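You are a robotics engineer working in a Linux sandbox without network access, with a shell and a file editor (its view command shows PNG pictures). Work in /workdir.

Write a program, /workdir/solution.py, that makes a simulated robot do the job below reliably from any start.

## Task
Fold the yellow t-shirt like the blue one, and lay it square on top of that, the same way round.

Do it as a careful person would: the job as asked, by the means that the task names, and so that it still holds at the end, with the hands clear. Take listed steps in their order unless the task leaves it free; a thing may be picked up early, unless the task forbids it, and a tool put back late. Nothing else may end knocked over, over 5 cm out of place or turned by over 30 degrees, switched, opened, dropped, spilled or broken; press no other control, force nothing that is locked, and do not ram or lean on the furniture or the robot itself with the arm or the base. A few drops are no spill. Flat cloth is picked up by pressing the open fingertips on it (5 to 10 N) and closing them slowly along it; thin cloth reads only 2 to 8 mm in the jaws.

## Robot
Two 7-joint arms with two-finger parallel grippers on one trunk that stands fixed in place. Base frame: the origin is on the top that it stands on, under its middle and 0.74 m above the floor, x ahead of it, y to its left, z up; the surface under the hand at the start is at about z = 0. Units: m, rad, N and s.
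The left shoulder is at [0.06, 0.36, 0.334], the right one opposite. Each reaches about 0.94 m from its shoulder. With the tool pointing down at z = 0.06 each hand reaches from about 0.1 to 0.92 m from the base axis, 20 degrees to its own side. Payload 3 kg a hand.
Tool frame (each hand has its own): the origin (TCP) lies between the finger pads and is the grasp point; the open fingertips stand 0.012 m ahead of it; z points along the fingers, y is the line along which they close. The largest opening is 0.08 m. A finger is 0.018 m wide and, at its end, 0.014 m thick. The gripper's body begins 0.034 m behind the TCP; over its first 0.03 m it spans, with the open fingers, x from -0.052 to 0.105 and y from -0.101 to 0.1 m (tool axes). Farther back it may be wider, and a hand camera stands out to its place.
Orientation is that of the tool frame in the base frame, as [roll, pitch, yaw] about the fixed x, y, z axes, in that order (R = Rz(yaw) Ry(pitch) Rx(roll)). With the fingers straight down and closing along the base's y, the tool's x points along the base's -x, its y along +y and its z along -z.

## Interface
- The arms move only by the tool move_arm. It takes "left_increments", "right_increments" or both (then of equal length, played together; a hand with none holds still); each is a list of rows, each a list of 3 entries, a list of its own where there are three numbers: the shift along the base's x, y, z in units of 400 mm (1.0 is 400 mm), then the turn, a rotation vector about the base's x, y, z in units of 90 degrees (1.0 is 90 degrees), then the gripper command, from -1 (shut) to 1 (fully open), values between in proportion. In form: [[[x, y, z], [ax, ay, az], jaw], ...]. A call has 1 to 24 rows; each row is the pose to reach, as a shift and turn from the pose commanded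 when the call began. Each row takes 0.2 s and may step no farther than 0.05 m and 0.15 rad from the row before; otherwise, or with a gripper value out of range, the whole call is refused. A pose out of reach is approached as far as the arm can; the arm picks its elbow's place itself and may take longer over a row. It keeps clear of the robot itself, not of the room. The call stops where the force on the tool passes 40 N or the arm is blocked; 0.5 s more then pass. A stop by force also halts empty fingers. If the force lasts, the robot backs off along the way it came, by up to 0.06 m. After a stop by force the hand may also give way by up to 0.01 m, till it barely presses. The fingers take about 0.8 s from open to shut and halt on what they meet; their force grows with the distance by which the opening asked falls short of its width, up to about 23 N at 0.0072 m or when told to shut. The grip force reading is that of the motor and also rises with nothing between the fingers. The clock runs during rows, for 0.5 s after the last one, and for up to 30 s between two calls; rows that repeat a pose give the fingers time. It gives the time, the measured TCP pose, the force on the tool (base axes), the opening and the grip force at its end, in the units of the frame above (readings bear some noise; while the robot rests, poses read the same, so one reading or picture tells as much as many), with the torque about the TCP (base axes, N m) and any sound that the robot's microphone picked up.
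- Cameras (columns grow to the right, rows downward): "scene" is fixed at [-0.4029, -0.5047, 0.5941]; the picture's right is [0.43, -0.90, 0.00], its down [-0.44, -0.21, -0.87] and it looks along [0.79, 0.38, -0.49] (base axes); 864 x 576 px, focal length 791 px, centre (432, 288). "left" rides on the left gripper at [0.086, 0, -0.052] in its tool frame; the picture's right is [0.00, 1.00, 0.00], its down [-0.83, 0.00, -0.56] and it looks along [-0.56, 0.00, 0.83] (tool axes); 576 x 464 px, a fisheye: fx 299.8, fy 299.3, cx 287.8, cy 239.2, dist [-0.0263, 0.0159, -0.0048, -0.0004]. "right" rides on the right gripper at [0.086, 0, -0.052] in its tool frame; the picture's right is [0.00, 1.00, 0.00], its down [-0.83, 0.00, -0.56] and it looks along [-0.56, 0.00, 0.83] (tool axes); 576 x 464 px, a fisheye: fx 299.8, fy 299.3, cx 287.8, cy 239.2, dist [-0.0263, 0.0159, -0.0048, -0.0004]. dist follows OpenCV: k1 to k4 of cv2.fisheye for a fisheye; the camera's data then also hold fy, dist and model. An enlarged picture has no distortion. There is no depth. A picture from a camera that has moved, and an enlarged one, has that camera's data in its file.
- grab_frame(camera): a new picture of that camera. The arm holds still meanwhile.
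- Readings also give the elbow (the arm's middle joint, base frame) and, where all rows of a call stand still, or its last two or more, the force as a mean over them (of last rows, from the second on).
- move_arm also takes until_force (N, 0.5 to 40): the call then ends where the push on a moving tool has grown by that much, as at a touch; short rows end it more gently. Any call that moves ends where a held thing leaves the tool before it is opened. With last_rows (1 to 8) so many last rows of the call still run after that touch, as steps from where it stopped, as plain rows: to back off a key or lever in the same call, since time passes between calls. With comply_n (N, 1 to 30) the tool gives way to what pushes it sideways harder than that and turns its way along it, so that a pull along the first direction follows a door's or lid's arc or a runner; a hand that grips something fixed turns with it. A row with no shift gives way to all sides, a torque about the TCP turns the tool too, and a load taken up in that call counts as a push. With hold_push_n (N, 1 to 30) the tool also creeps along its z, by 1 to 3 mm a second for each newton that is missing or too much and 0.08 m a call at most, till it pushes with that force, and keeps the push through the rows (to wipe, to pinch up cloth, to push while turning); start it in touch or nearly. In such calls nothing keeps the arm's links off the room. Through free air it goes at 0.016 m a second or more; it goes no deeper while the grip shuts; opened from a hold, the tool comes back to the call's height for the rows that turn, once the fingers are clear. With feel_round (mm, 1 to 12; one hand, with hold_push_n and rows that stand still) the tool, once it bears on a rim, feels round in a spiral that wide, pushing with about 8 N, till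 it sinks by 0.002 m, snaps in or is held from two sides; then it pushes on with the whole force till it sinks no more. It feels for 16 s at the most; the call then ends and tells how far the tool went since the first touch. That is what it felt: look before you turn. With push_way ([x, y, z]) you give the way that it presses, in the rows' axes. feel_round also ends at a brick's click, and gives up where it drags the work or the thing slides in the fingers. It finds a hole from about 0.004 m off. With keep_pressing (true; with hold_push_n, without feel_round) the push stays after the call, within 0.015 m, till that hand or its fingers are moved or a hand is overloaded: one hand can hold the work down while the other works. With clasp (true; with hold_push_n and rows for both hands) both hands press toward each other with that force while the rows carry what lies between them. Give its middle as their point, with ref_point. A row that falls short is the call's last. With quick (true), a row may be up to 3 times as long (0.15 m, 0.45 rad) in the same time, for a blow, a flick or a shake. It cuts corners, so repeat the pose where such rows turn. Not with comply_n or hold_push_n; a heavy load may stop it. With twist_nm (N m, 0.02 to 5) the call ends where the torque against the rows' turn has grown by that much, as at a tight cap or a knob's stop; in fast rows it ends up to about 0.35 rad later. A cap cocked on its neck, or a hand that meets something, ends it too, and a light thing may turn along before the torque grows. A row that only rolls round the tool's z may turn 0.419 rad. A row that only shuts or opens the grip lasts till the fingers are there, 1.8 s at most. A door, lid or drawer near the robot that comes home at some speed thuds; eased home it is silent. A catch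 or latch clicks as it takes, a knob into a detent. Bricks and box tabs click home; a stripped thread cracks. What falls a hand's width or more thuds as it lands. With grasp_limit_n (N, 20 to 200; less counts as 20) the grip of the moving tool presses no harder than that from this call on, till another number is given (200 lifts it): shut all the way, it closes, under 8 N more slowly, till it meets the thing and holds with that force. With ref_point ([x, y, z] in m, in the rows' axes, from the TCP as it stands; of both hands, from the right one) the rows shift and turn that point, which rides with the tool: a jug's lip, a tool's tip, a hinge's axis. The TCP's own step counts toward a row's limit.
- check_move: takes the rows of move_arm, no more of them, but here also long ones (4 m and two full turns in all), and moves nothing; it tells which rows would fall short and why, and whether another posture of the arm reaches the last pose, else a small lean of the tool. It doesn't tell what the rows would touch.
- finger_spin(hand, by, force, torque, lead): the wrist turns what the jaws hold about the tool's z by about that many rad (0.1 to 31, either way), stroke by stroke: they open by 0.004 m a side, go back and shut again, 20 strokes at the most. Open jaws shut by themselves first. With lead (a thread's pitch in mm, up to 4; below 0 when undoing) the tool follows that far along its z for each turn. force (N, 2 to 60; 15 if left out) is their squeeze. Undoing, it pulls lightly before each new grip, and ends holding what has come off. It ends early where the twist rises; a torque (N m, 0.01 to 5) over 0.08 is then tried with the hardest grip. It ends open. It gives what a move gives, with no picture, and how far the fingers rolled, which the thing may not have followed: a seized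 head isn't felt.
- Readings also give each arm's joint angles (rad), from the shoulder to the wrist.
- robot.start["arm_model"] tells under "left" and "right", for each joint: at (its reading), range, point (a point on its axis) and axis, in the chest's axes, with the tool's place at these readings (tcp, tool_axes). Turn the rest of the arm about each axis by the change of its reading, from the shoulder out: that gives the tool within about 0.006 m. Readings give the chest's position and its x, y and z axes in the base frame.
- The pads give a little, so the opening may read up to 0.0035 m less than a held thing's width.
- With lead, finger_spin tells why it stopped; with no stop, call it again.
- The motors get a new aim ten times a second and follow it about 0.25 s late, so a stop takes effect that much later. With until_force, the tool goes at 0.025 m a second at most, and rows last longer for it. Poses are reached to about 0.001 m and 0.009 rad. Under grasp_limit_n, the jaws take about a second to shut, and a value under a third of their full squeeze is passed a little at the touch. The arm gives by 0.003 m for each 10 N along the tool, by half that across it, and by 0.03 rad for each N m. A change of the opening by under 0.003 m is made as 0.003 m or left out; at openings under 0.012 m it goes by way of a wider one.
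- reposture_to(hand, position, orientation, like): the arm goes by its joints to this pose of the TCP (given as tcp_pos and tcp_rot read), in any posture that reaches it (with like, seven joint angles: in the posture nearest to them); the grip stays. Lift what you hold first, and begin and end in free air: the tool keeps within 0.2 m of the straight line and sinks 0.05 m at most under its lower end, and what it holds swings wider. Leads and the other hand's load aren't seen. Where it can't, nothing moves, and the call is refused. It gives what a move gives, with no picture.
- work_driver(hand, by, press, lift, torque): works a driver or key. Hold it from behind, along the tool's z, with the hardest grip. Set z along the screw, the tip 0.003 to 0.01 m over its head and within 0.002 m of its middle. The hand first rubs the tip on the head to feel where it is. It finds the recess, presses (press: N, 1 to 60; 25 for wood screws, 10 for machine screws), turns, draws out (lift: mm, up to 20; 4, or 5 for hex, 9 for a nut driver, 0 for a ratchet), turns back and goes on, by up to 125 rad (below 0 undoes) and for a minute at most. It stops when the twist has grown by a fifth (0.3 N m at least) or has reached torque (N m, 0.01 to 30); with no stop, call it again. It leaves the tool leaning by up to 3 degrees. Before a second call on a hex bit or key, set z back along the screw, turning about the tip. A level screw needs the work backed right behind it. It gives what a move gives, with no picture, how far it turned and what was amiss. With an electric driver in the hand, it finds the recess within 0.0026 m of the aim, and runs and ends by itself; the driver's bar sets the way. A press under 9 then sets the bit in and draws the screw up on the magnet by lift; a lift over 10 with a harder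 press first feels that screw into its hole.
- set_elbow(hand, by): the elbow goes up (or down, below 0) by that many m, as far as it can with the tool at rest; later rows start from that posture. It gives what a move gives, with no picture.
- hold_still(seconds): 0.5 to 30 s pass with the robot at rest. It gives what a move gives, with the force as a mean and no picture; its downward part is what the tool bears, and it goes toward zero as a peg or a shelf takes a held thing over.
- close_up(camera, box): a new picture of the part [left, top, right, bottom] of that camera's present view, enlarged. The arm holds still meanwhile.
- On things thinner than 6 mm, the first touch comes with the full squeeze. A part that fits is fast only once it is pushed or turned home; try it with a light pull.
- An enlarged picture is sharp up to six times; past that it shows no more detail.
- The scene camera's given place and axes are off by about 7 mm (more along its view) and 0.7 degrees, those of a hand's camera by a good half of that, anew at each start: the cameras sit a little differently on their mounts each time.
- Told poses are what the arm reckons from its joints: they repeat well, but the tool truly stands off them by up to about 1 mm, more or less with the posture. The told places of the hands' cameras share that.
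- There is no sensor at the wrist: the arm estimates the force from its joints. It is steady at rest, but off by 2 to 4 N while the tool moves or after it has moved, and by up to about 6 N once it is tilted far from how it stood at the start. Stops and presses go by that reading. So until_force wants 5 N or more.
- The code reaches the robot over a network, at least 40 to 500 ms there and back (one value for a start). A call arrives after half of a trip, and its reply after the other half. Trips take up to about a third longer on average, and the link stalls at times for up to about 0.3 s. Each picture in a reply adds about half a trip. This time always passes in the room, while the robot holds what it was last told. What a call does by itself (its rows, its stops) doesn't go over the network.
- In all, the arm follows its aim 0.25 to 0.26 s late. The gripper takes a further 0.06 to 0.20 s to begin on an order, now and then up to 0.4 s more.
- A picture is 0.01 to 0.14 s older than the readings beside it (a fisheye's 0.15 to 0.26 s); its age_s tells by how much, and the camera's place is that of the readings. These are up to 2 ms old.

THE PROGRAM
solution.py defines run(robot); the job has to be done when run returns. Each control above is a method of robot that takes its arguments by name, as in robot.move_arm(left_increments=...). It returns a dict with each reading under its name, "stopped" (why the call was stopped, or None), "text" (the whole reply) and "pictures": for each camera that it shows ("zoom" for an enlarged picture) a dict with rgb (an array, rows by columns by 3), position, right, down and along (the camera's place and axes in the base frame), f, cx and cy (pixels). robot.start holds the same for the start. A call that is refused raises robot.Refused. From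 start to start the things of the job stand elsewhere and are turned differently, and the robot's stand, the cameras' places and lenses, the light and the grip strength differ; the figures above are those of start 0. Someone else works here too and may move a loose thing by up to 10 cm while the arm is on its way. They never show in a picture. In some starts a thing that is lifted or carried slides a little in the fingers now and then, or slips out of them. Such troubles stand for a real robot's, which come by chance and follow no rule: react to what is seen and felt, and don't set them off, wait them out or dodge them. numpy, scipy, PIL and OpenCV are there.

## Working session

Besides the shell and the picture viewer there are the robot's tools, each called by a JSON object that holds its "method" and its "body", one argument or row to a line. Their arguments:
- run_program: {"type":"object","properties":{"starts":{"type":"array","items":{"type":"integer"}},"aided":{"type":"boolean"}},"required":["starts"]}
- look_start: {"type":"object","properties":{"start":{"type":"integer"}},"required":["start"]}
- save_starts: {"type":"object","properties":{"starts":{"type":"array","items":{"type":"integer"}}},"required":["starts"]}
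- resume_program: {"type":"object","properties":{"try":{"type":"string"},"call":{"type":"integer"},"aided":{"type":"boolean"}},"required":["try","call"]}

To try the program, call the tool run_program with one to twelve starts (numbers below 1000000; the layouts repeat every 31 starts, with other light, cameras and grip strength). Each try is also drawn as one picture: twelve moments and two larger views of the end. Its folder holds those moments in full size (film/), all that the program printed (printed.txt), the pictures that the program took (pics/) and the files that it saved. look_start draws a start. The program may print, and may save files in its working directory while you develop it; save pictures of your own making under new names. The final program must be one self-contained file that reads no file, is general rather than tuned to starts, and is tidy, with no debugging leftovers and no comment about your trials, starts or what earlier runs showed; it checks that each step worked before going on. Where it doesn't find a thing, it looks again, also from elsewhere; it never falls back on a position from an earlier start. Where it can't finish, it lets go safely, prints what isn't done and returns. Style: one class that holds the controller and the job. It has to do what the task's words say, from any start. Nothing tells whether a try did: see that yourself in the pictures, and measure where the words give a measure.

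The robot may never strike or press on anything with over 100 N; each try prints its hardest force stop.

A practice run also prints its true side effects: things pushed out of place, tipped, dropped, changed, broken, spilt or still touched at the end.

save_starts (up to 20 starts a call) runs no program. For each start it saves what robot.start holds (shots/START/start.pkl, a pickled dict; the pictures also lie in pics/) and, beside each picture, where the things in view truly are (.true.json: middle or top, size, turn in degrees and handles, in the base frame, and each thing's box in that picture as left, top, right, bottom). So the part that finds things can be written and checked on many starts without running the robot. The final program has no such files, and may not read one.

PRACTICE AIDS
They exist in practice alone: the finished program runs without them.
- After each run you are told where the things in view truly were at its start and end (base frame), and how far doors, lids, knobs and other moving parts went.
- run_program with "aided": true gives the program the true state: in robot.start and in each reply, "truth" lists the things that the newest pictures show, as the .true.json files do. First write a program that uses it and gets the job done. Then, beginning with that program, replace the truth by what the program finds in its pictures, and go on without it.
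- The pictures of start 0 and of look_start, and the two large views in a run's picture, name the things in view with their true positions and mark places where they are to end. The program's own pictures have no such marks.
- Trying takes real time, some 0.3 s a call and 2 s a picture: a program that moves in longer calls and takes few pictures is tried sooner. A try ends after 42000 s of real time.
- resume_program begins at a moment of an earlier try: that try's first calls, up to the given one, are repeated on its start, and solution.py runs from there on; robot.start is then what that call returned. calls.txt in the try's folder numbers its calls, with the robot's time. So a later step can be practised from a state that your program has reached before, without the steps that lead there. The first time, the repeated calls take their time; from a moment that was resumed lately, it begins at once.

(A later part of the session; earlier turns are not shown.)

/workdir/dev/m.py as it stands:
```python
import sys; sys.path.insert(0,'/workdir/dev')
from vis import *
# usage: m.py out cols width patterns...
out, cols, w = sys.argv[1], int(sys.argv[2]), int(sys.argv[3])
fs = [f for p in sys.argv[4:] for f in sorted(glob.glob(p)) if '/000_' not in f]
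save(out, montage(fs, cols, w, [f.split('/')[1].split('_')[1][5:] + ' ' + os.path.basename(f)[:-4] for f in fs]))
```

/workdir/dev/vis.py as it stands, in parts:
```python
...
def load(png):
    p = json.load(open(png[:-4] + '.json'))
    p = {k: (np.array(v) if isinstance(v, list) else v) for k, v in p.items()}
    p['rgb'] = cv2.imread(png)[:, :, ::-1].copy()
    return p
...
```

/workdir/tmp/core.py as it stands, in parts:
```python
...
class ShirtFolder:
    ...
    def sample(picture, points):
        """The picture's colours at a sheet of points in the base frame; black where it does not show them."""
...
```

{"method": "run_program", "body": {
  "starts": [16,17,30,9,5,28],
  "aided": true
}}

```text
start 16: the program ran to its end; ended at 152 s after 59 calls; force stops 0; side effects: sh tee is still touched; picture: runs/012_start16/film.png
truly, at the start (base frame, m): yellow t-shirt middle [0.239, -0.121, 0.022], its own corners (two of the hem, then the upper outer ends) [[0.293, -0.107, 0.003], [0.234, -0.126, 0.002], [0.218, -0.054, 0.001], [0.261, -0.242, 0.002]], the middle of its top edge [0.188, -0.147, 0.002], 22% lying open; folded blue t-shirt middle [0.318, 0.323, 0.031], turned 90.0 degrees; folded white t-shirt middle [0.308, 0.321, 0.01], turned 87.0 degrees
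truly, at the end (base frame, m): yellow t-shirt middle [0.523, -0.232, 0.108], its own corners (two of the hem, then the upper outer ends) [[0.446, -0.259, 0.002], [0.542, -0.166, 0.088], [0.573, -0.218, 0.117], [0.558, -0.2, -0.091]], the middle of its top edge [0.464, -0.319, 0.063], 13% lying open
trouble stopped in row 8 (right hand): the held thing left the tool; the commanded pose is now the measured one

start 17: the program ran to its end; ended at 259 s after 98 calls; force stops 0; side effects: sh tee is still touched; picture: runs/012_start17/film.png
truly, at the start (base frame, m): yellow t-shirt middle [0.283, -0.086, 0.022], its own corners (two of the hem, then the upper outer ends) [[0.33, -0.056, 0.003], [0.28, -0.092, 0.002], [0.242, -0.029, 0.001], [0.342, -0.194, 0.002]], the middle of its top edge [0.242, -0.127, 0.002], 22% lying open; folded blue t-shirt middle [0.31, 0.314, 0.031], turned 100.0 degrees; folded white t-shirt middle [0.3, 0.302, 0.01], turned 98.0 degrees
truly, at the end (base frame, m): yellow t-shirt middle [0.363, -0.386, 0.005], its own corners (two of the hem, then the upper outer ends) [[0.245, -0.172, 0.016], [0.422, -0.164, 0.002], [0.531, -0.46, -0.054], [0.397, -0.475, 0.01]], the middle of its top edge [0.358, -0.58, 0.002], 67% lying open; wooden peg middle [-0.066, -0.59, 0.012], turned 93.0 degrees; peg tin middle [-0.09, -0.59, 0.018], turned 90.0 degrees; wooden peg middle [-0.09, -0.59, 0.012], turned -92.0 degrees
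trouble the shirt does not come to lie flat

start 30: the program ran to its end; ended at 191 s after 75 calls; force stops 1, the hardest at 65 N; side effects: sh tee is still touched; picture: runs/012_start30/film.png
truly, at the start (base frame, m): yellow t-shirt middle [0.255, -0.028, 0.022], its own corners (two of the hem, then the upper outer ends) [[0.31, -0.016, 0.003], [0.25, -0.032, 0.002], [0.237, 0.04, 0.001], [0.274, -0.149, 0.002]], the middle of its top edge [0.203, -0.052, 0.002], 22% lying open; folded blue t-shirt middle [0.35, 0.296, 0.031], turned 100.0 degrees; folded white t-shirt middle [0.339, 0.284, 0.01], turned 98.0 degrees
truly, at the end (base frame, m): yellow t-shirt middle [0.599, -0.492, 0.134], its own corners (two of the hem, then the upper outer ends) [[0.57, -0.485, -0.112], [0.646, -0.425, -0.016], [0.605, -0.559, 0.226], [0.614, -0.542, 0.02]], the middle of its top edge [0.565, -0.543, 0.272], 10% lying open
trouble stopped in row 12 (left hand): the held thing left the tool; the commanded pose is now the measured one

start 9: the program ran to its end; ended at 123 s after 58 calls; force stops 1, the hardest at 40 N; side effects: none; picture: runs/012_start9/film.png
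truly, at the start (base frame, m): yellow t-shirt middle [0.228, -0.099, 0.022], its own corners (two of the hem, then the upper outer ends) [[0.277, -0.073, 0.003], [0.224, -0.105, 0.002], [0.192, -0.038, 0.001], [0.277, -0.212, 0.002]], the middle of its top edge [0.184, -0.136, 0.002], 22% lying open; folded blue t-shirt middle [0.356, 0.288, 0.031], turned 97.0 degrees; folded white t-shirt middle [0.344, 0.278, 0.01], turned 95.0 degrees
truly, at the end (base frame, m): yellow t-shirt middle [0.338, -0.356, 0.006], its own corners (two of the hem, then the upper outer ends) [[0.262, -0.637, 0.012], [0.484, -0.436, 0.013], [0.336, -0.157, 0.001], [0.503, -0.392, 0.008]], the middle of its top edge [0.357, -0.195, 0.002], 50% lying open
trouble the cloth did not come taut

start 5: the program ran to its end; ended at 242 s after 104 calls; force stops 0; side effects: sh tee is still touched; picture: runs/012_start5/film.png
truly, at the start (base frame, m): yellow t-shirt middle [0.292, -0.061, 0.022], its own corners (two of the hem, then the upper outer ends) [[0.336, -0.028, 0.003], [0.289, -0.068, 0.002], [0.246, -0.008, 0.001], [0.36, -0.164, 0.002]], the middle of its top edge [0.255, -0.106, 0.002], 22% lying open; folded blue t-shirt middle [0.314, 0.233, 0.031], turned 82.0 degrees; folded white t-shirt middle [0.304, 0.237, 0.01], turned 79.0 degrees
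truly, at the end (base frame, m): yellow t-shirt middle [0.37, -0.391, 0.004], its own corners (two of the hem, then the upper outer ends) [[0.259, -0.178, 0.004], [0.455, -0.155, 0.002], [0.528, -0.48, -0.065], [0.407, -0.5, 0.01]], the middle of its top edge [0.359, -0.588, 0.002], 69% lying open; wooden peg middle [-0.066, -0.59, 0.012], turned 93.0 degrees; peg tin middle [-0.09, -0.59, 0.018], turned 90.0 degrees; wooden peg middle [-0.09, -0.59, 0.012], turned -92.0 degrees; folded white t-shirt middle [0.304, 0.237, 0.01], turned 79.0 degrees; folded blue t-shirt middle [0.314, 0.233, 0.031], turned 82.0 degrees
trouble the shirt does not come to lie flat

start 28: the program ran to its end; ended at 76 s after 34 calls; force stops 1, the hardest at 177 N; side effects: sh tee is still touched; picture: runs/012_start28/film.png
truly, at the start (base frame, m): yellow t-shirt middle [0.198, -0.153, 0.022], its own corners (two of the hem, then the upper outer ends) [[0.143, -0.161, 0.003], [0.203, -0.149, 0.002], [0.212, -0.222, 0.001], [0.188, -0.031, 0.002]], the middle of its top edge [0.252, -0.133, 0.002], 22% lying open; folded blue t-shirt middle [0.287, -0.544, 0.031], turned -105.0 degrees; folded white t-shirt middle [0.296, -0.544, 0.01], turned -107.0 degrees
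truly, at the end (base frame, m): yellow t-shirt middle [0.567, -0.112, 0.237], its own corners (two of the hem, then the upper outer ends) [[0.539, -0.215, 0.127], [0.58, -0.357, 0.282], [0.575, -0.178, 0.076], [0.556, 0.083, 0.273]], the middle of its top edge [0.573, 0.046, 0.198], 18% lying open; wooden peg middle [0.563, 0.34, 0.012], turned -92.0 degrees; wooden peg middle [0.516, 0.34, 0.012], turned -87.0 degrees; wooden peg middle [0.54, 0.34, 0.012], turned 88.0 degrees; peg tin middle [0.54, 0.34, 0.018], turned -90.0 degrees
trouble stopped in row 6 (right hand): the force on the tool passed its limit at 177 N (the readings are from after the stop); the commanded pose is now the measured one
```

```bash
cd /workdir && for s in 28 30 9 16; do echo "== $s"; grep -v -e floor -e 'pile ends' -e 'plan cost=0' runs/012_start$s/log.txt | tail -n 14 | cut -c1-420; done
```

```text
== 28
  40.7   565 pinched l:[ 0.41   0.25   0.212 -0.005  0.    -0.002] F[-1.5, -2.4, 0.3] w=0.0047 q=[0.4, -0.4, -0.1, 2.8, -0.1, 0.7, 0.4] r:[ 0.383  0.018  0.016  1.692  0.002 -0.007] F[-0.3, -1.5, 6.6] w=0.0023 q=[1.2, 0.5, -0.3, 2.3, 0.5, 0.3, -1.2]
  47.6   676 <left> [[0.405, -0.089, 0.307], [0.393, -0.023, 0.492], [0.424, 0.011, 0.215], [0.305, -0.004, 0.084]] neck [0.393, 0.018, 0.104] open 0.15 top 0.545 
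  47.6   676 state l:[ 0.4    0.3    0.34  -1.484  0.264 -0.435] F[0.6, -1.2, -3.2] w=0.08 q=[0.6, -0.3, -0.4, 2.3, -0.2, 1.6, -1.1] r:[ 0.379 -0.     0.547  1.692  0.002  0.002] F[-0.8, 0.1, -1.8] w=0.0023 q=[1.4, -0.3, -0.5, 1.8, -0.1, 1.6, -0.7] length=0.5
  51.2   702 <left> [[0.414, -0.305, 0.035], [0.418, -0.272, 0.232], [0.42, -0.171, 0.001], [0.304, -0.043, 0.001]] neck [0.405, -0.069, 0.002] open 0.27 top 0.289 
  51.2   702 tip
  55.3   731 press z=[16.2] push=[0.9]
  56.2   740 press z=[15.6] push=[3.9]
  57.2   748 press z=[15.2] push=[7.3]
  64.9   828 pinched l:[ 0.331 -0.012  0.015 -1.283  0.     0.004] F[-1.3, -1.9, 7.2] w=0.0074 q=[0.9, 0.5, 0.0, 2.5, -0.0, 0.2, -0.3] r:[ 0.41  -0.25   0.29   1.693 -0.007  0.002] F[-0.6, 0.8, -0.2] w=0.0023 q=[1.1, -0.7, -0.8, 2.7, -0.5, 1.1, -1.0]
  73.6   903 STOP stopped in row 6 (right hand): the force on the tool changed by as much as was asked; the commanded pose now lies on the row's line, as far 
  73.6   903 state l:[ 0.419  0.199  0.367 -1.276  0.012 -0.028] F[0.7, -5.8, -1.3] w=0.0066 q=[0.5, -0.5, -0.1, 2.5, -0.0, 1.2, -0.8] r:[ 0.421 -0.309  0.371  1.693  0.     0.004] F[-0.1, 3.8, -0.2] w=0.0023 q=[1.0, -0.8, -0.7, 2.5, -0.5, 1.3, -1.1] span=0.507
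  73.6   903 spot x=0.3 y=-0.18 angle=0.1 cost=0.0
  75.8   923 STOP stopped in row 6 (right hand): the force on the tool passed its limit at 177 N (the readings are from after the stop); the commanded pose is
  75.8   923 state TROUBLE stopped in row 6 (right hand): the force on the tool passed its limit at 177 N (the readings are from after the stop); the commanded pose is now the measured one l:[ 0.545  0.097  0.335 -1.201  0.005 -0.009] F[0.7, -3.3, -0.9] w=0.0066 q=[0.6, 0.0, -0.1, 2.0, 0.0, 1.1, -0.7] r:[ 0.583 -0.369  0.337  1.807  0.065 -0.231] F[-1.3, 0.4, 0.6] w=0.0023 q=[1.3, -0.5, -1.2, 2.3, -0.7, 0.9, -1.4]
== 30
 154.3  1669 <scene> [[0.594, -0.143, 0.402], [0.59, -0.341, 0.272], [0.623, -0.505, 0.115], [0.63, -0.4, 0.26]] neck [0.642, -0.563, 0.367] open 0.14 top 0.425 
 154.3  1669 hanging l:[ 0.598 -0.135  0.41  -2.154 -0.01   0.035] F[0.1, -1.8, -2.5] w=0.0032 q=[0.7, 0.6, 0.1, 1.0, -0.1, 1.5, -1.4] r:[ 0.639 -0.55   0.41   1.798  0.004  0.004] F[1.2, 0.7, 0.9] w=0.0032 q=[-0.3, 0.2, -0.0, 1.7, -0.0, 1.3, -2.1]
 168.5  1735 <right> [[0.179, -0.181, 0.008], [0.34, -0.369, 0.008], [0.537, -0.508, -0.028], [0.397, -0.421, 0.013]] neck [0.309, -0.592, 0.002] open 0.54 top 0.034 
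 168.5  1735 look
 168.5  1735 fits costs=[np.float64(4.9), np.float64(3.29)]
 168.5  1735 lie shape=[0.032 0.178 0.142 0.1   0.397 0.283 0.017 0.885] error=0.01 front=0.187
 168.5  1735 grips
 168.5  1735 spot x=0.24 y=-0.38 angle=0.1 cost=0.014
 178.2  1755 press z=[18.1 15.8] push=[6.5 1.3]
 179.2  1764 press z=[18.1 14.8] push=[6.2 4.9]
 180.2  1775 press z=[18.1 14.7] push=[6.2 5.9]
 187.8  1850 pinched l:[ 0.4   -0.329  0.018 -2.06  -0.004  0.   ] F[-1.8, -2.1, 3.6] w=0.0023 q=[1.0, 1.2, 0.2, 1.1, -0.2, 0.9, -0.9] r:[ 0.408 -0.573  0.015 -1.667  0.003  0.002] F[-0.5, 0.1, 5.1] w=0.0078 q=[-0.5, 0.4, -0.1, 2.6, 0.2, 0.1, 1.0]
 191.3  1882 STOP stopped in row 12 (left hand): the held thing left the tool; the commanded pose is now the measured one
 191.3  1882 state TROUBLE stopped in row 12 (left hand): the held thing left the tool; the commanded pose is now the measured one l:[ 0.56  -0.171  0.368 -1.983  0.006  0.004] F[-0.1, -0.6, -1.1] w=0.0 q=[0.7, 0.6, 0.2, 1.1, -0.1, 1.4, -1.1] r:[ 0.596 -0.52   0.367 -1.599  0.     0.001] F[-0.1, 1.3, -1.2] w=0.0034 q=[-0.2, 0.0, -0.1, 2.0, 0.0, 1.2, 1.3]
== 9
  89.2  1075 <scene> [[0.537, -0.638, 0.323], [0.544, -0.442, 0.094], [0.528, -0.152, 0.246], [0.526, -0.406, 0.063]] neck [0.531, -0.195, 0.22] open 0.16 top 0.333 
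  89.2  1075 hanging l:[ 0.54  -0.158  0.33  -1.912 -0.004  0.001] F[-0.8, 1.8, 1.0] w=0.0046 q=[0.8, 0.5, 0.0, 1.4, 0.0, 1.3, -1.1] r:[ 0.54  -0.622  0.33   1.358  0.007 -0.007] F[-1.1, -0.1, 0.2] w=0.003 q=[-0.1, -0.0, -0.4, 2.1, -0.0, 1.1, -1.9]
 100.4  1156 <right> [[0.258, -0.635, 0.012], [0.484, -0.436, 0.015], [0.336, -0.16, 0.001], [0.506, -0.4, 0.007]] neck [0.353, -0.195, 0.002] open 0.5 top 0.03 
 100.4  1156 look
 100.4  1157 open_out hollows=[-0.073 -0.062]
 100.4  1157 spot x=0.22 y=-0.35 angle=0.2 cost=0.011
 108.8  1177 press z=[15.9 15.3] push=[0.6 0.2]
 109.6  1185 press z=[15.2 13.1] push=[3.8 0.3]
 110.4  1193 press z=[15.2 12.6] push=[4.7 2.6]
 111.2  1202 press z=[15.  12.6] push=[7.4 8.7]
 112.4  1216 STOP stopped in row 2 (right hand): the force on the tool passed its limit at 40 N (the readings are from after the stop); the commanded pose is 
 112.4  1216 pinched l:[ 0.437 -0.321  0.016 -2.465 -0.004  0.006] F[-1.3, 0.7, 3.7] w=0.0205 q=[1.0, 1.2, 0.1, 1.0, -0.1, 1.0, -1.4] r:[ 0.257 -0.624  0.013  1.135  0.019  0.001] F[-0.7, 0.1, 2.5] w=0.0235 q=[-0.9, 0.3, -0.0, 2.9, 0.1, -0.1, -2.1]
 122.8  1232 state l:[ 0.525  0.055  0.409 -1.73  -0.004  0.002] F[-0.2, 0.7, 0.3] w=0.0 q=[0.7, -0.0, -0.1, 1.9, 0.0, 1.3, -1.2] r:[ 0.628 -0.448  0.409  1.868 -0.004  0.   ] F[-0.6, 0.4, -0.8] w=0.0 q=[-0.3, 0.0, 0.1, 1.8, -0.0, 1.3, -2.0] span=0.514
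 122.8  1232 state TROUBLE the cloth did not come taut l:[ 0.525  0.055  0.409 -1.73  -0.004  0.002] F[-0.2, 0.7, 0.3] w=0.0 q=[0.7, -0.0, -0.1, 1.9, 0.0, 1.3, -1.2] r:[ 0.628 -0.448  0.409  1.868 -0.004  0.   ] F[-0.6, 0.4, -0.8] w=0.0 q=[-0.3, 0.0, 0.1, 1.8, -0.0, 1.3, -2.0]
== 16
 118.2  1348 hanging l:[ 0.605 -0.19   0.41  -1.833 -0.089  0.128] F[-0.4, -0.6, -0.7] w=0.0047 q=[0.5, 0.8, 0.6, 0.8, -0.4, 1.5, -0.9] r:[ 0.633 -0.493  0.41   2.297 -0.005  0.002] F[0.0, 0.7, 0.0] w=0.0043 q=[-0.1, 0.1, -0.1, 1.8, 0.0, 1.3, -2.5]
 133.1  1451 <right> [[0.255, -0.217, 0.009], [0.405, -0.409, 0.002], [0.518, -0.417, -0.086], [0.362, -0.467, 0.009]] neck [0.398, -0.554, 0.002] open 0.49 top 0.036 
 133.1  1451 look
 133.1  1451 fits costs=[np.float64(3.39), np.float64(2.07)]
 133.1  1451 lie shape=[0.119 0.161 0.127 0.089 0.338 0.248 0.001 0.045] error=0.008 front=0.123
 133.1  1451 grips
 133.1  1451 spot x=0.24 y=-0.38 angle=0.1 cost=0.015
 142.6  1476 press z=[18.3 15.5] push=[ 3.2 -0.4]
 143.5  1484 press z=[17.9 14.7] push=[5.1 3. ]
 144.4  1493 press z=[18.  14.5] push=[4.6 8.5]
 145.4  1503 press z=[17.9 14.5] push=[5.6 7.4]
 149.7  1551 pinched l:[ 0.449 -0.343  0.018 -1.85  -0.033  0.   ] F[-1.7, 0.3, 6.5] w=0.0043 q=[0.9, 1.5, 0.5, 0.5, -0.5, 1.2, -0.7] r:[ 0.483 -0.52   0.015 -1.506  0.     0.002] F[-1.5, 0.6, 6.9] w=0.004 q=[-0.7, 0.5, 0.2, 2.5, -0.4, 0.2, 1.5]
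 152.2  1578 STOP stopped in row 8 (right hand): the held thing left the tool; the commanded pose is now the measured one
 152.2  1578 state TROUBLE stopped in row 8 (right hand): the held thing left the tool; the commanded pose is now the measured one l:[ 0.523 -0.226  0.273 -1.91  -0.005 -0.   ] F[-0.9, -0.2, -0.4] w=0.0037 q=[0.5, 0.8, 0.6, 1.2, -0.5, 1.3, -0.8] r:[ 0.557 -0.52   0.274 -1.566 -0.01  -0.014] F[1.3, 0.9, 0.2] w=0.0 q=[-0.7, -0.0, 0.4, 2.2, -0.0, 0.9, 1.3]
```

View /workdir/runs/012_start28/film.png

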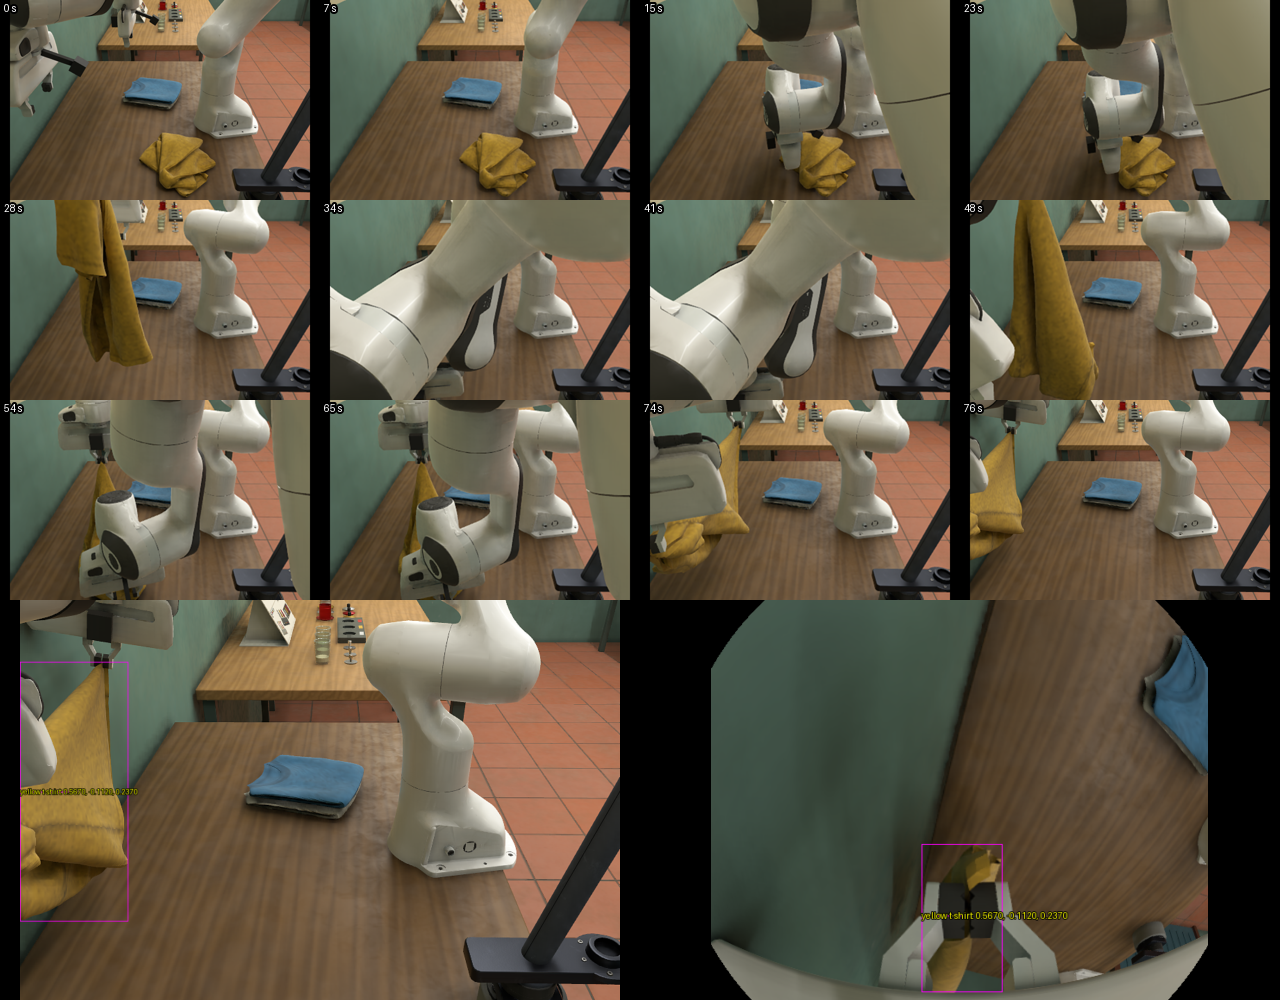

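```bash
cd /workdir && grep survey runs/012_start*/log.txt | cut -c1-160; grep -h -e STOP runs/012_start30/log.txt | cut -c1-200; grep -B4 -A2 'passed its limit' runs/012_start30/log.txt | cut -c1-400; tail -3 runs/012_start28/calls.txt | cut -c1-600; tail -n1 runs/012_start*/log.txt | cut -c1-60; python dev/m.py tmp/a.png 5 300 'runs/012_start17/v*.png' 'runs/012_start5/v*.png'
```

```text
runs/012_start16/log.txt:   3.0     4 survey table=[ 0.51  -0.726  0.67 ] walls=[-0.23   1.    -0.766  0.71 ] pile=Pile(middle=array([0.318, 0.322]), heading=np
runs/012_start17/log.txt:   2.9     5 survey table=[ 0.51  -0.73   0.662] walls=[-0.23   1.    -0.77   0.702] pile=Pile(middle=array([0.313, 0.308]), heading=np
runs/012_start28/log.txt:   2.9     4 survey table=[ 0.656 -0.914  0.48 ] walls=[-0.23   0.696 -0.954  0.52 ] pile=Pile(middle=array([ 0.285, -0.538]), heading=
runs/012_start30/log.txt:   2.9     5 survey table=[ 0.512 -0.73   0.668] walls=[-0.23   1.    -0.77   0.708] pile=Pile(middle=array([0.353, 0.297]), heading=np
runs/012_start5/log.txt:   2.8     4 survey table=[ 0.508 -0.728  0.678] walls=[-0.23   1.    -0.768  0.718] pile=Pile(middle=array([0.306, 0.24 ]), heading=np.
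runs/012_start9/log.txt:   2.8     4 survey table=[ 0.506 -0.73   0.672] walls=[-0.23   1.    -0.77   0.712] pile=Pile(middle=array([0.355, 0.29 ]), heading=np.
  72.7  1033 STOP stopped in row 4 (left hand): the force on the tool changed by as much as was asked; the commanded pose now lies on the row's line, as far a
 104.3  1318 STOP stopped in row 5 (right hand): the force on the tool changed by as much as was asked; the commanded pose now lies on the row's line, as far 
 133.3  1474 STOP stopped in row 1 (right hand): the force on the tool passed its limit at 65 N (the readings are from after the stop); the commanded pose is 
 152.8  1653 STOP stopped in row 7 (left hand): the force on the tool changed by as much as was asked; the commanded pose now lies on the row's line, as far a
 191.3  1882 STOP stopped in row 12 (left hand): the held thing left the tool; the commanded pose is now the measured one
 128.4  1443 press z=[15.7 16.1] push=[-0.2  1.9]
 130.0  1453 press z=[13.7 14.6] push=[0.2 2.7]
 131.1  1458 press z=[12.3 14.1] push=[2.6 7. ]
 132.1  1465 press z=[12.2 14.7] push=[6.3 1.9]
 133.3  1474 STOP stopped in row 1 (right hand): the force on the tool passed its limit at 65 N (the readings are from after the stop); the commanded pose is 
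 133.3  1474 press z=[12.3 14.8] push=[-0.3  2.5]
 134.8  1485 press z=[12.2 13.9] push=[4.8 8.4]
32 68.0 s move_arm
33 73.6 s move_arm
34 75.8 s move_arm
==> runs/012_start16/log.txt <==
 152.2  1578 state TROUBLE stopped in row 8 (right hand): th

==> runs/012_start17/log.txt <==
 258.7  2208 state TROUBLE the shirt does not come to lie fl

==> runs/012_start28/log.txt <==
  75.8   923 state TROUBLE stopped in row 6 (right hand): th

==> runs/012_start30/log.txt <==
 191.3  1882 state TROUBLE stopped in row 12 (left hand): th

==> runs/012_start5/log.txt <==
 241.9  2177 state TROUBLE the shirt does not come to lie fl

==> runs/012_start9/log.txt <==
 122.8  1232 state TROUBLE the cloth did not come taut l:[ 0
```

View /workdir/tmp/a.png

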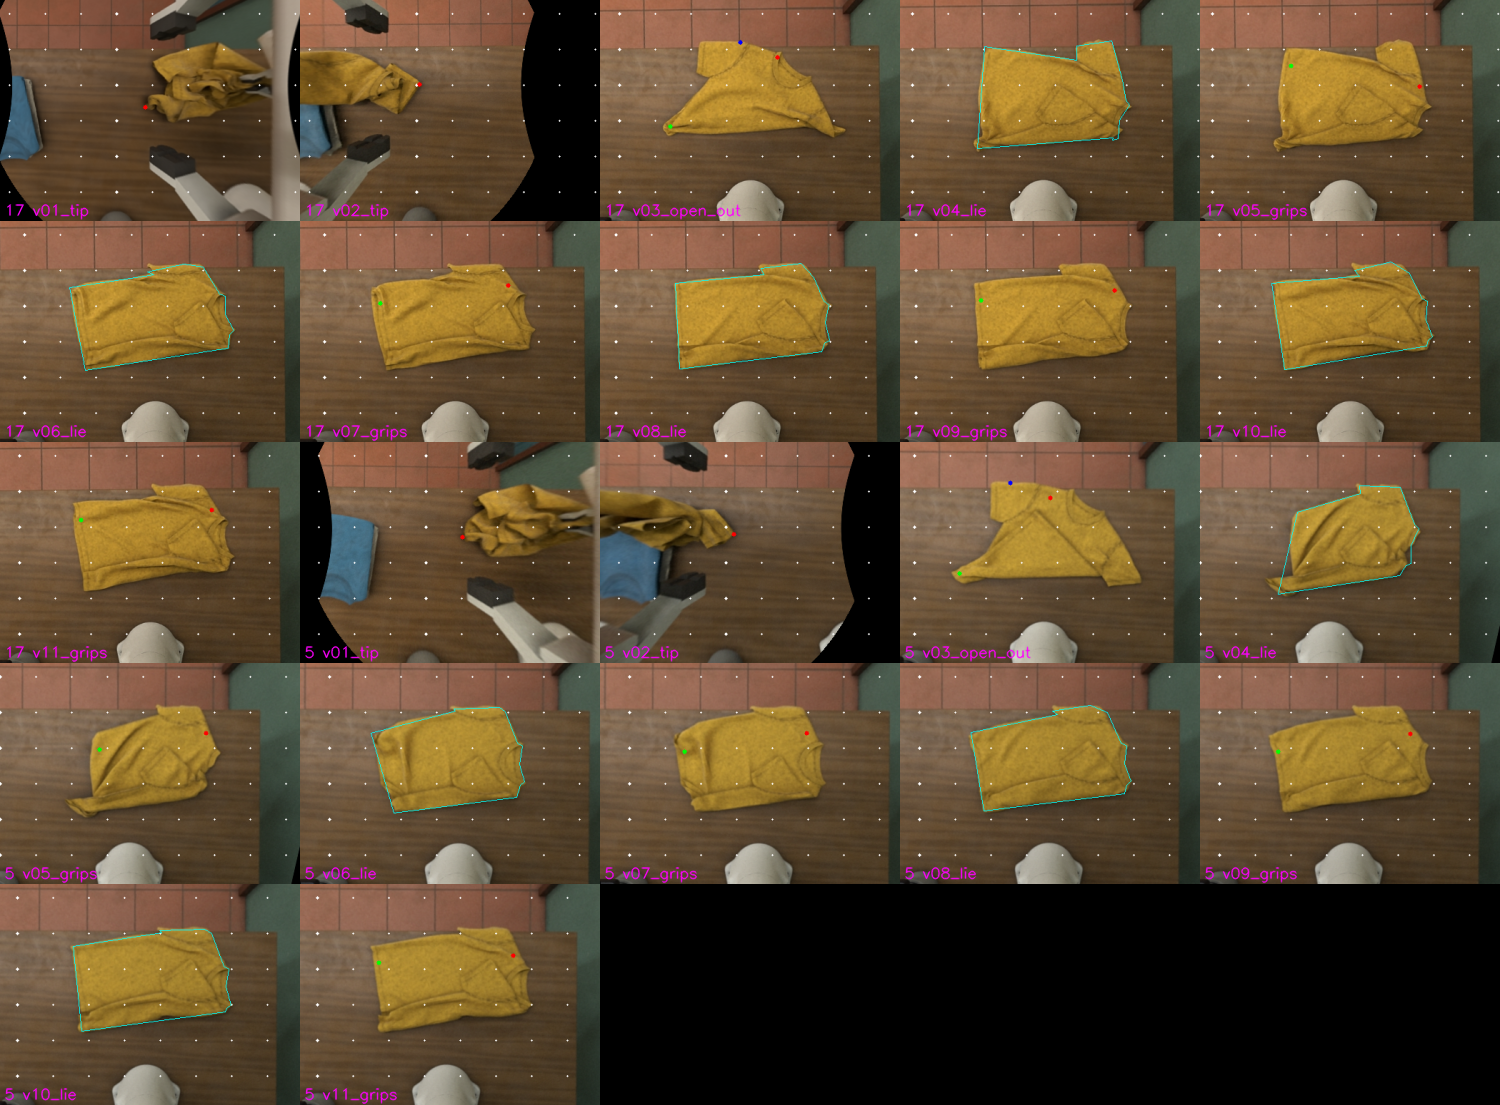

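```bash
cd /workdir && grep -A4 'passed its limit' runs/012_start30/log.txt | tail -3 | cut -c1-400; grep -h -e ' lie ' -e 'pinched' runs/012_start17/log.txt runs/012_start5/log.txt | sed -e 's/F\[[^]]*\]//g' | cut -c1-260; python - <<'EOF'
import pickle
s=pickle.load(open('shots/16/start.pkl','rb'))
for j in s['arm_model']['right']['joints']: print(j)
EOF
grep -h -e 'press' -e pinched runs/011_start*/log.txt | head -0; grep -h -A1 'passed its limit' runs/011_start*/log.txt | cut -c1-400
```

```text
 134.8  1485 press z=[12.2 13.9] push=[4.8 8.4]
 135.8  1491 press z=[12.2 13.9] push=[7.  7.8]
 143.5  1563 pinched l:[ 0.234 -0.165  0.012 -1.482 -0.002 -0.   ] F[-1.8, -1.4, 5.9] w=0.0034 q=[1.2, 0.6, 0.0, 2.2, -0.1, 0.4, -0.2] r:[ 0.471 -0.408  0.014  2.472  0.002 -0.004] F[-0.7, -0.6, 7.2] w=0.0065 q=[-0.2, 0.4, 0.0, 2.6, -0.1, 0.1, -2.5]
  19.8   163 pinched l:[0.38  0.34  0.52  0.002 0.351 0.007]  w=0.0799 q=[0.2, -0.5, -0.1, 2.0, -0.0, 1.9, 0.1] r:[ 0.215 -0.049  0.021  2.573 -0.024  0.002]  w=0.0085 q=[1.0, 0.3, 0.1, 2.8, -0.1, 0.0, -1.4]
  42.4   715 pinched l:[ 0.346 -0.097  0.018 -1.196 -0.023  0.007]  w=0.0068 q=[1.1, 0.6, -0.0, 2.2, 0.1, 0.3, -0.2] r:[ 0.409 -0.25   0.081  2.001  0.     0.005]  w=0.0077 q=[0.3, 0.1, -0.0, 2.8, 0.0, 0.2, -1.7]
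  60.1   899 pinched l:[ 0.409  0.249  0.281 -1.197 -0.003  0.003]  w=0.0038 q=[0.8, -0.6, -0.5, 2.7, -0.3, 1.0, -0.7] r:[ 0.4    0.01   0.015  1.702  0.    -0.008]  w=0.0038 q=[0.5, 0.5, 0.3, 2.3, -0.5, 0.3, -0.5]
 109.8  1271 pinched l:[ 0.284 -0.142  0.017 -1.397 -0.002  0.001]  w=0.0047 q=[0.8, 0.6, 0.3, 2.2, -0.5, 0.4, 0.1] r:[ 0.479 -0.442  0.014  2.859 -0.002 -0.005]  w=0.0031 q=[-0.3, 0.4, 0.0, 2.6, -0.1, 0.1, -3.0]
 133.2  1438 lie shape=[0.052 0.201 0.121 0.076 0.364 0.437 0.075 0.979] error=0.003 front=0.162
 148.7  1499 pinched l:[ 0.455 -0.221  0.015 -1.639  0.     0.006]  w=0.0052 q=[0.7, 1.0, 0.4, 1.5, -0.5, 0.8, -0.4] r:[ 0.396 -0.58   0.015 -1.891  0.     0.002]  w=0.0031 q=[-0.5, 0.4, -0.0, 2.7, 0.2, 0.1, 1.2]
 163.4  1605 lie shape=[ 0.093  0.06   0.156  0.177  0.43   0.418 -0.537  0.467] error=0.003 front=0.369
 183.2  1706 pinched l:[ 0.409 -0.157  0.016 -1.381 -0.003 -0.001]  w=0.0067 q=[0.7, 0.8, 0.3, 1.9, -0.4, 0.6, -0.1] r:[ 0.459 -0.515  0.015 -1.336 -0.005  0.002]  w=0.0038 q=[-0.4, 0.4, 0.0, 2.6, -0.1, 0.1, 1.0]
 197.8  1811 lie shape=[ 0.083  0.122  0.138  0.119  0.422  0.429 -0.059  0.463] error=0.003 front=0.181
 213.2  1895 pinched l:[ 0.417 -0.182  0.016 -1.526 -0.004 -0.   ]  w=0.0043 q=[0.7, 0.8, 0.3, 1.8, -0.4, 0.6, -0.3] r:[ 0.445 -0.557  0.015 -1.547  0.     0.002]  w=0.0032 q=[-0.5, 0.4, -0.0, 2.6, 0.0, 0.2, 1.0]
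 227.5  1993 lie shape=[ 0.074  0.083  0.146  0.161  0.424  0.425 -0.21   0.519] error=0.004 front=0.379
 248.8  2126 pinched l:[ 0.421 -0.173  0.015 -1.428  0.    -0.004]  w=0.0067 q=[0.8, 0.8, 0.2, 1.8, -0.3, 0.6, -0.3] r:[ 0.449 -0.539  0.015 -1.431  0.004  0.006]  w=0.0072 q=[-0.5, 0.4, 0.0, 2.6, -0.1, 0.1, 1.0]
 258.7  2208 state TROUBLE the shirt does not come to lie flat l:[ 0.243 -0.197  0.019 -1.404 -0.005  0.004]  w=0.0401 q=[1.0, 0.7, 0.2, 2.0, -0.3, 0.5, 0.1] r:[ 0.278 -0.56   0.018 -1.404  0.068 -0.054]  w=0.0398 q=[-0.7, 0.3, -0.0, 2.9, 0.2, 0.0, 0.5]
  20.6   198 pinched l:[ 0.381  0.358  0.52  -0.002  0.363  0.001]  w=0.08 q=[0.1, -0.5, -0.1, 2.0, -0.0, 2.0, 0.1] r:[ 0.224 -0.03   0.022  2.626 -0.025  0.002]  w=0.0077 q=[0.9, 0.3, 0.1, 2.8, -0.2, 0.1, -1.4]
  39.2   664 pinched l:[ 0.38  -0.119  0.015 -1.126 -0.007  0.004]  w=0.0048 q=[1.0, 0.6, 0.0, 2.1, -0.0, 0.4, -0.1] r:[ 0.41  -0.28   0.084  2.001  0.    -0.002]  w=0.007 q=[0.3, 0.1, -0.1, 2.8, 0.0, 0.2, -1.8]
  55.0   871 pinched l:[ 0.41   0.219  0.29  -1.126 -0.003 -0.006]  w=0.0048 q=[0.7, -0.5, -0.3, 2.7, -0.2, 1.0, -0.6] r:[ 0.383 -0.004  0.015  1.419 -0.002 -0.004]  w=0.0035 q=[0.5, 0.5, 0.3, 2.4, -0.5, 0.3, -0.2]
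  98.5  1213 pinched l:[ 0.27  -0.125  0.013 -1.789 -0.005 -0.002]  w=0.0046 q=[1.2, 0.6, -0.1, 2.3, 0.1, 0.3, -0.7] r:[ 0.483 -0.38   0.014  3.137 -0.002  0.   ]  w=0.0029 q=[-0.1, 0.4, 0.0, 2.6, -0.1, 0.1, -3.1]
 120.9  1358 lie shape=[0.09  0.209 0.113 0.026 0.347 0.342 0.089 0.534] error=0.01 front=0.209
 139.0  1487 pinched l:[ 0.397 -0.279  0.018 -1.798 -0.005  0.002]  w=0.0082 q=[1.1, 1.0, -0.0, 1.4, 0.0, 0.8, -0.7] r:[ 0.443 -0.576  0.014 -1.772  0.002  0.002]  w=0.0028 q=[-0.4, 0.4, -0.1, 2.5, 0.2, 0.2, 1.1]
 152.9  1598 lie shape=[ 0.091  0.111  0.162  0.118  0.371  0.419 -0.247  0.171] error=0.004 front=0.746
 170.7  1703 pinched l:[ 0.392 -0.154  0.016 -1.292  0.005  0.004]  w=0.007 q=[1.1, 0.7, -0.1, 1.9, 0.1, 0.5, -0.3] r:[ 0.443 -0.497  0.015 -1.5    0.005  0.008]  w=0.0038 q=[-0.3, 0.4, -0.0, 2.6, 0.1, 0.1, 1.0]
 185.5  1790 lie shape=[ 0.082  0.077  0.163  0.147  0.421  0.427 -0.397  0.434] error=0.003 front=0.223
 202.9  1913 pinched l:[ 0.391 -0.165  0.015 -1.406  0.    -0.002]  w=0.0055 q=[0.7, 0.8, 0.3, 1.9, -0.4, 0.6, -0.1] r:[ 0.44  -0.534  0.014 -1.433 -0.002 -0.002]  w=0.0035 q=[-0.5, 0.4, 0.0, 2.6, -0.1, 0.1, 1.1]
 215.6  2000 lie shape=[ 0.07   0.095  0.165  0.144  0.423  0.431 -0.282  0.21 ] error=0.003 front=0.373
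 233.2  2107 pinched l:[ 0.419 -0.173  0.015 -1.47  -0.     0.004]  w=0.0055 q=[0.7, 0.8, 0.3, 1.8, -0.4, 0.6, -0.2] r:[ 0.438 -0.548  0.015  1.634  0.009  0.   ]  w=0.0073 q=[-0.3, 0.4, -0.1, 2.6, 0.2, 0.1, -2.2]
 241.9  2177 state TROUBLE the shirt does not come to lie flat l:[ 0.242 -0.196  0.019 -1.414  0.002 -0.004]  w=0.0403 q=[0.9, 0.7, 0.3, 2.0, -0.4, 0.5, 0.1] r:[ 0.278 -0.561  0.018  1.693 -0.049  0.04 ]  w=0.0396 q=[-0.7, 0.3, 0.0, 2.9, 0.3, 0.0, -2.6]
  37.1   273 STOP stopped in row 7 (right hand): the force on the tool passed its limit at 52 N (the readings are from after the stop); the commanded pose is 
  37.1   273 pinched l:[ 0.42   0.03   0.14  -1.192  0.026 -0.014] F[-0.5, 1.4, 0.9] w=0.0047 q=[0.4, 0.2, 0.3, 2.4, -0.1, 0.6, -0.4] r:[ 0.347 -0.184  0.014  1.646  0.003 -0.004] F[-2.4, 0.0, 5.8] w=0.0052 q=[0.5, 0.3, -0.0, 2.8, -0.1, -0.0, -1.0]
--
  90.6   602 STOP stopped in row 7 (right hand): the force on the tool passed its limit at 48 N (the readings are from after the stop); the commanded pose is 
  90.6   602 pinched l:[ 0.23  -0.065  0.014 -4.452  0.004 -0.004] F[1.9, 0.0, 1.2] w=0.004 q=[1.2, 0.5, -0.0, 2.5, 0.0, 0.2, -3.3] r:[ 0.373 -0.347  0.016 -0.375  0.159 -0.004] F[-2.3, -0.1, 3.4] w=0.0041 q=[-0.4, 0.3, 0.3, 2.8, -0.3, 0.2, 0.6]
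--
  82.9   588 STOP stopped in row 6 (right hand): the force on the tool passed its limit at 51 N (the readings are from after the stop); the commanded pose is 
  82.9   588 pinched l:[ 0.359 -0.269  0.016 -3.069 -0.012  0.008] F[2.1, 0.3, 2.5] w=0.024 q=[0.9, 0.9, 0.2, 1.5, -0.3, 0.7, -1.8] r:[ 0.296 -0.508  0.015 -1.517  0.176 -0.005] F[1.1, -0.8, 13.1] w=0.0111 q=[-0.6, 0.3, 0.2, 2.9, 0.9, 0.1, 0.2]Traceback (most recent call last):
  File "<stdin>", line 3, in <module>
KeyError: 'joints'
```

```bash
cd /workdir && python dev/m.py tmp/a.png 5 300 'runs/012_start16/v*[te].png' 'runs/012_start16/v*grips.png' 'runs/012_start30/v*[te].png' 'runs/012_start30/v*grips.png' 'runs/012_start9/v*t.png'
```

```text
(no output)
```

View /workdir/tmp/a.png

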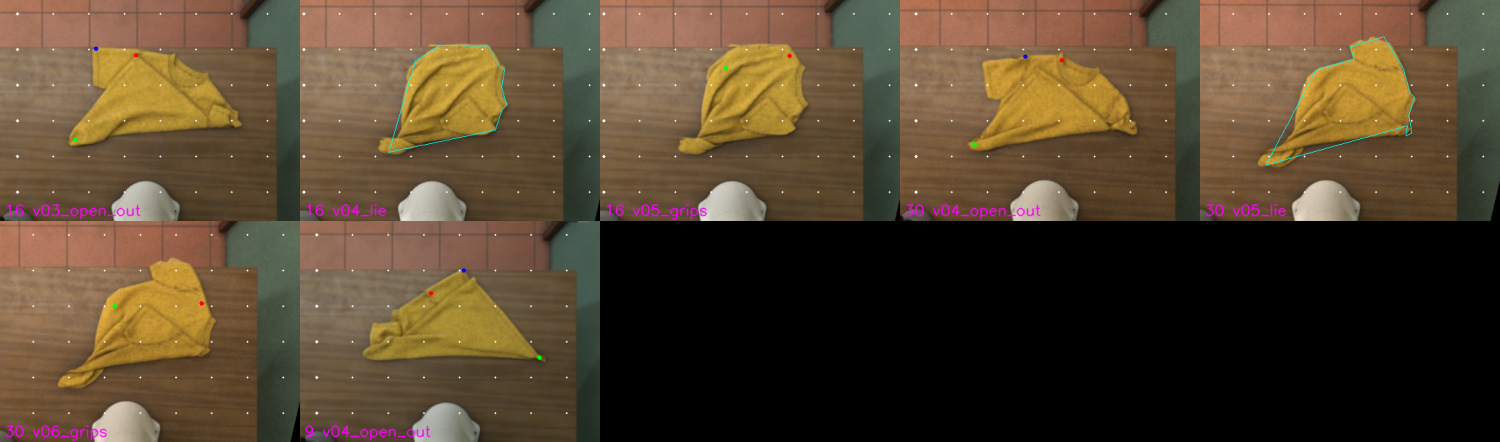

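```bash
cd /workdir && ls runs/012_start30/pics/*.png | xargs -n1 basename | tr '\n' ' '; python - <<'EOF'
import pickle
s=pickle.load(open('shots/16/start.pkl','rb'))
print(s['arm_model']['right'])
EOF
python dev/m.py tmp/a.png 4 400 'runs/012_start16/pics/*scene.png' 'runs/012_start30/pics/*scene.png' 'runs/012_start5/pics/01*scene.png'; grep -h '<scene>' runs/012_start16/log.txt runs/012_start30/log.txt  runs/012_start5/log.txt runs/012_start17/log.txt | cut -c1-200
```

```text
000_left.png 000_right.png 000_scene.png 002_left.png 003_right.png 007_zoom.png 008_right.png 015_left.png 018_left.png 027_right.png 029_right.png 045_left.png 047_left.png 059_scene.png 064_zoom.png 065_right.png 082_scene.png 088_zoom.png 089_right.png {'at': [-0.06528, -0.1103, 0.00855, 2.35218, 0.00087, 0.89954, -0.05742], 'range': [[-2.86234, 2.86234], [-1.72788, 1.72788], [-2.86234, 2.86234], [0.10472, 3.03687], [-2.86234, 2.86234], [-0.57596, 3.12414], [-3.64774, 2.07694]], 'point': [[0.06, -0.36, 0.0], [0.06, -0.36, 0.0], [0.0253, -0.3577, 0.3141], [0.1071, -0.3624, 0.3232], [0.4586, -0.3825, 0.1491], [0.4586, -0.3825, 0.1491], [0.5465, -0.3876, 0.0421]], 'axis': [[0.0, 0.0, 1.0], [0.0652, 0.9979, 0.0], [-0.1099, 0.0072, 0.9939], [0.0568, 0.9984, -0.0009], [0.7819, -0.045, -0.6217], [0.0573, 0.9984, -0.0002], [0.0002, -0.0002, -1.0]], 'slides': [False, False, False, False, False, False, False], 'tcp': [0.5465, -0.3876, -0.0579], 'tool_axes': [[-1.0, -0.0001, -0.0002], [-0.0001, 1.0, -0.0002], [0.0002, -0.0002, -1.0]]}
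  74.4  1074 <scene> [[0.503, -0.128, 0.324], [0.549, -0.325, 0.094], [0.566, -0.571, 0.304], [0.517, -0.223, 0.056]] neck [0.539, -0.473, 0.128] open 0.17 top 0.341 
 118.2  1348 <scene> [[0.611, -0.175, 0.399], [0.613, -0.385, 0.229], [0.6, -0.429, 0.037], [0.64, -0.456, 0.31]] neck [0.648, -0.525, 0.264] open 0.14 top 0.426 
 107.2  1346 <scene> [[0.514, -0.149, 0.306], [0.545, -0.339, 0.129], [0.558, -0.58, 0.316], [0.5, -0.205, 0.086]] neck [0.547, -0.449, 0.125] open 0.14 top 0.342 
 154.3  1669 <scene> [[0.594, -0.143, 0.402], [0.59, -0.341, 0.272], [0.623, -0.505, 0.115], [0.63, -0.4, 0.26]] neck [0.642, -0.563, 0.367] open 0.14 top 0.425 
  67.4  1009 <scene> [[0.53, -0.114, 0.33], [0.566, -0.336, 0.137], [0.538, -0.633, 0.318], [0.54, -0.233, 0.049]] neck [0.538, -0.482, 0.117] open 0.15 top 0.348 
 106.5  1288 <scene> [[0.617, -0.144, 0.406], [0.512, -0.279, 0.209], [0.609, -0.504, 0.07], [0.656, -0.451, 0.269]] neck [0.662, -0.54, 0.323] open 0.17 top 0.413 
 141.7  1513 <scene> [[0.543, -0.128, 0.104], [0.562, -0.172, 0.337], [0.594, -0.426, 0.252], [0.594, -0.402, 0.026]] neck [0.594, -0.521, 0.255] open 0.12 top 0.383 
 173.5  1726 <scene> [[0.571, -0.167, 0.337], [0.546, -0.137, 0.151], [0.571, -0.44, 0.047], [0.604, -0.459, 0.22]] neck [0.592, -0.548, 0.28] open 0.15 top 0.384 
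 205.5  1937 <scene> [[0.56, -0.145, 0.131], [0.555, -0.141, 0.345], [0.624, -0.47, 0.214], [0.58, -0.473, 0.039]] neck [0.599, -0.554, 0.285] open 0.17 top 0.388 
 235.7  2128 <scene> [[0.558, -0.148, 0.351], [0.558, -0.145, 0.131], [0.584, -0.473, 0.037], [0.629, -0.48, 0.229]] neck [0.592, -0.56, 0.278] open 0.17 top 0.387 
  74.0  1046 <scene> [[0.546, -0.134, 0.312], [0.532, -0.336, 0.11], [0.551, -0.632, 0.317], [0.555, -0.233, 0.073]] neck [0.547, -0.482, 0.156] open 0.17 top 0.332 
 118.0  1356 <scene> [[0.603, -0.141, 0.398], [0.589, -0.194, 0.136], [0.572, -0.521, 0.116], [0.628, -0.387, 0.264]] neck [0.636, -0.544, 0.362] open 0.14 top 0.415 
 152.0  1532 <scene> [[0.569, -0.124, 0.148], [0.558, -0.147, 0.352], [0.623, -0.479, 0.232], [0.554, -0.411, 0.033]] neck [0.585, -0.535, 0.256] open 0.18 top 0.377 
 186.1  1733 <scene> [[0.557, -0.141, 0.352], [0.548, -0.154, 0.153], [0.545, -0.475, 0.047], [0.618, -0.456, 0.222]] neck [0.593, -0.555, 0.286] open 0.18 top 0.385 
 216.1  1926 <scene> [[0.549, -0.14, 0.154], [0.559, -0.151, 0.365], [0.616, -0.482, 0.218], [0.53, -0.445, 0.048]] neck [0.589, -0.547, 0.273] open 0.18 top 0.389 
 251.6  2153 <scene> [[0.557, -0.143, 0.372], [0.548, -0.151, 0.165], [0.54, -0.461, 0.048], [0.607, -0.459, 0.229]] neck [0.59, -0.556, 0.277] open 0.16 top 0.386 
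```

View /workdir/tmp/a.png

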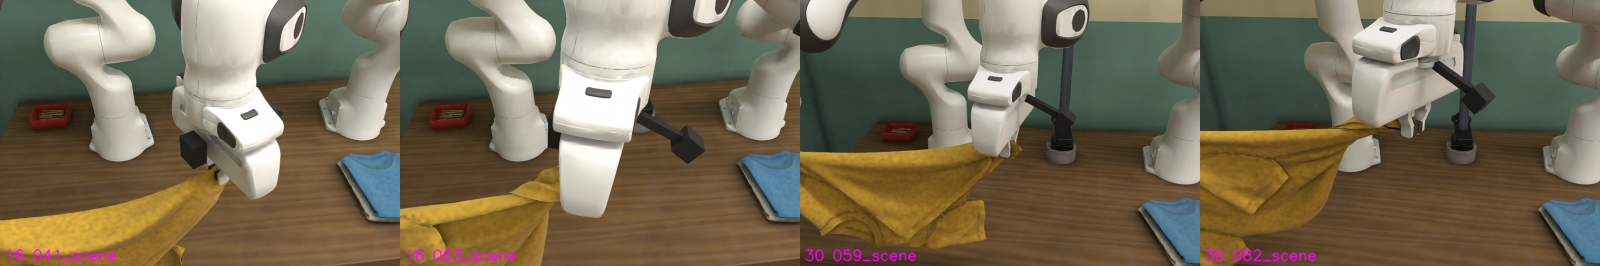

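```bash
cd /workdir && cat > tmp/t4.py <<'EOF'
import sys; sys.path[:0]=['/workdir/dev','/workdir/tmp']
import core, vis, numpy as np, cv2, pickle
S=core.ShirtFolder
ims=[]
for s in (16,25,29,3):
    st=pickle.load(open(f'shots/{s}/start.pkl','rb')); p=st['pictures']['scene']
    g=np.stack(np.meshgrid(np.arange(0.1,-0.4,-0.002),np.arange(0.8,-0.8,-0.002),0.0,indexing='ij'),3)[:,:,0]
    im=S.sample(p,g).copy()
    for x in (-0.15,-0.2,-0.25):
        r=int((0.1-x)/0.002); im[r,::8]=255; cv2.putText(im,str(x),(2,r),0,.4,(255,255,255))
    cv2.putText(im,f'{s} cam {np.round(p["position"],2)}',(2,12),0,.45,(255,255,0))
    ims.append(im)
cv2.imwrite('tmp/a.png',np.vstack([np.hstack(ims[:2]),np.hstack(ims[2:])])[...,::-1])
EOF
python tmp/t4.py; grep -n -e ' 19[0-9]\.' runs/012_start17/calls.txt; grep -n -e ' 18[0-9]\.' runs/012_start5/calls.txt
```

```text
72:72 191.4 s move_arm
73:73 192.9 s move_arm
74:74 197.8 s move_arm
75:75 198.2 s close_up
76:76 198.7 s grab_frame
80:80 183.6 s move_arm
81:81 185.5 s reposture_to
82:82 185.6 s close_up
83:83 185.7 s grab_frame
```

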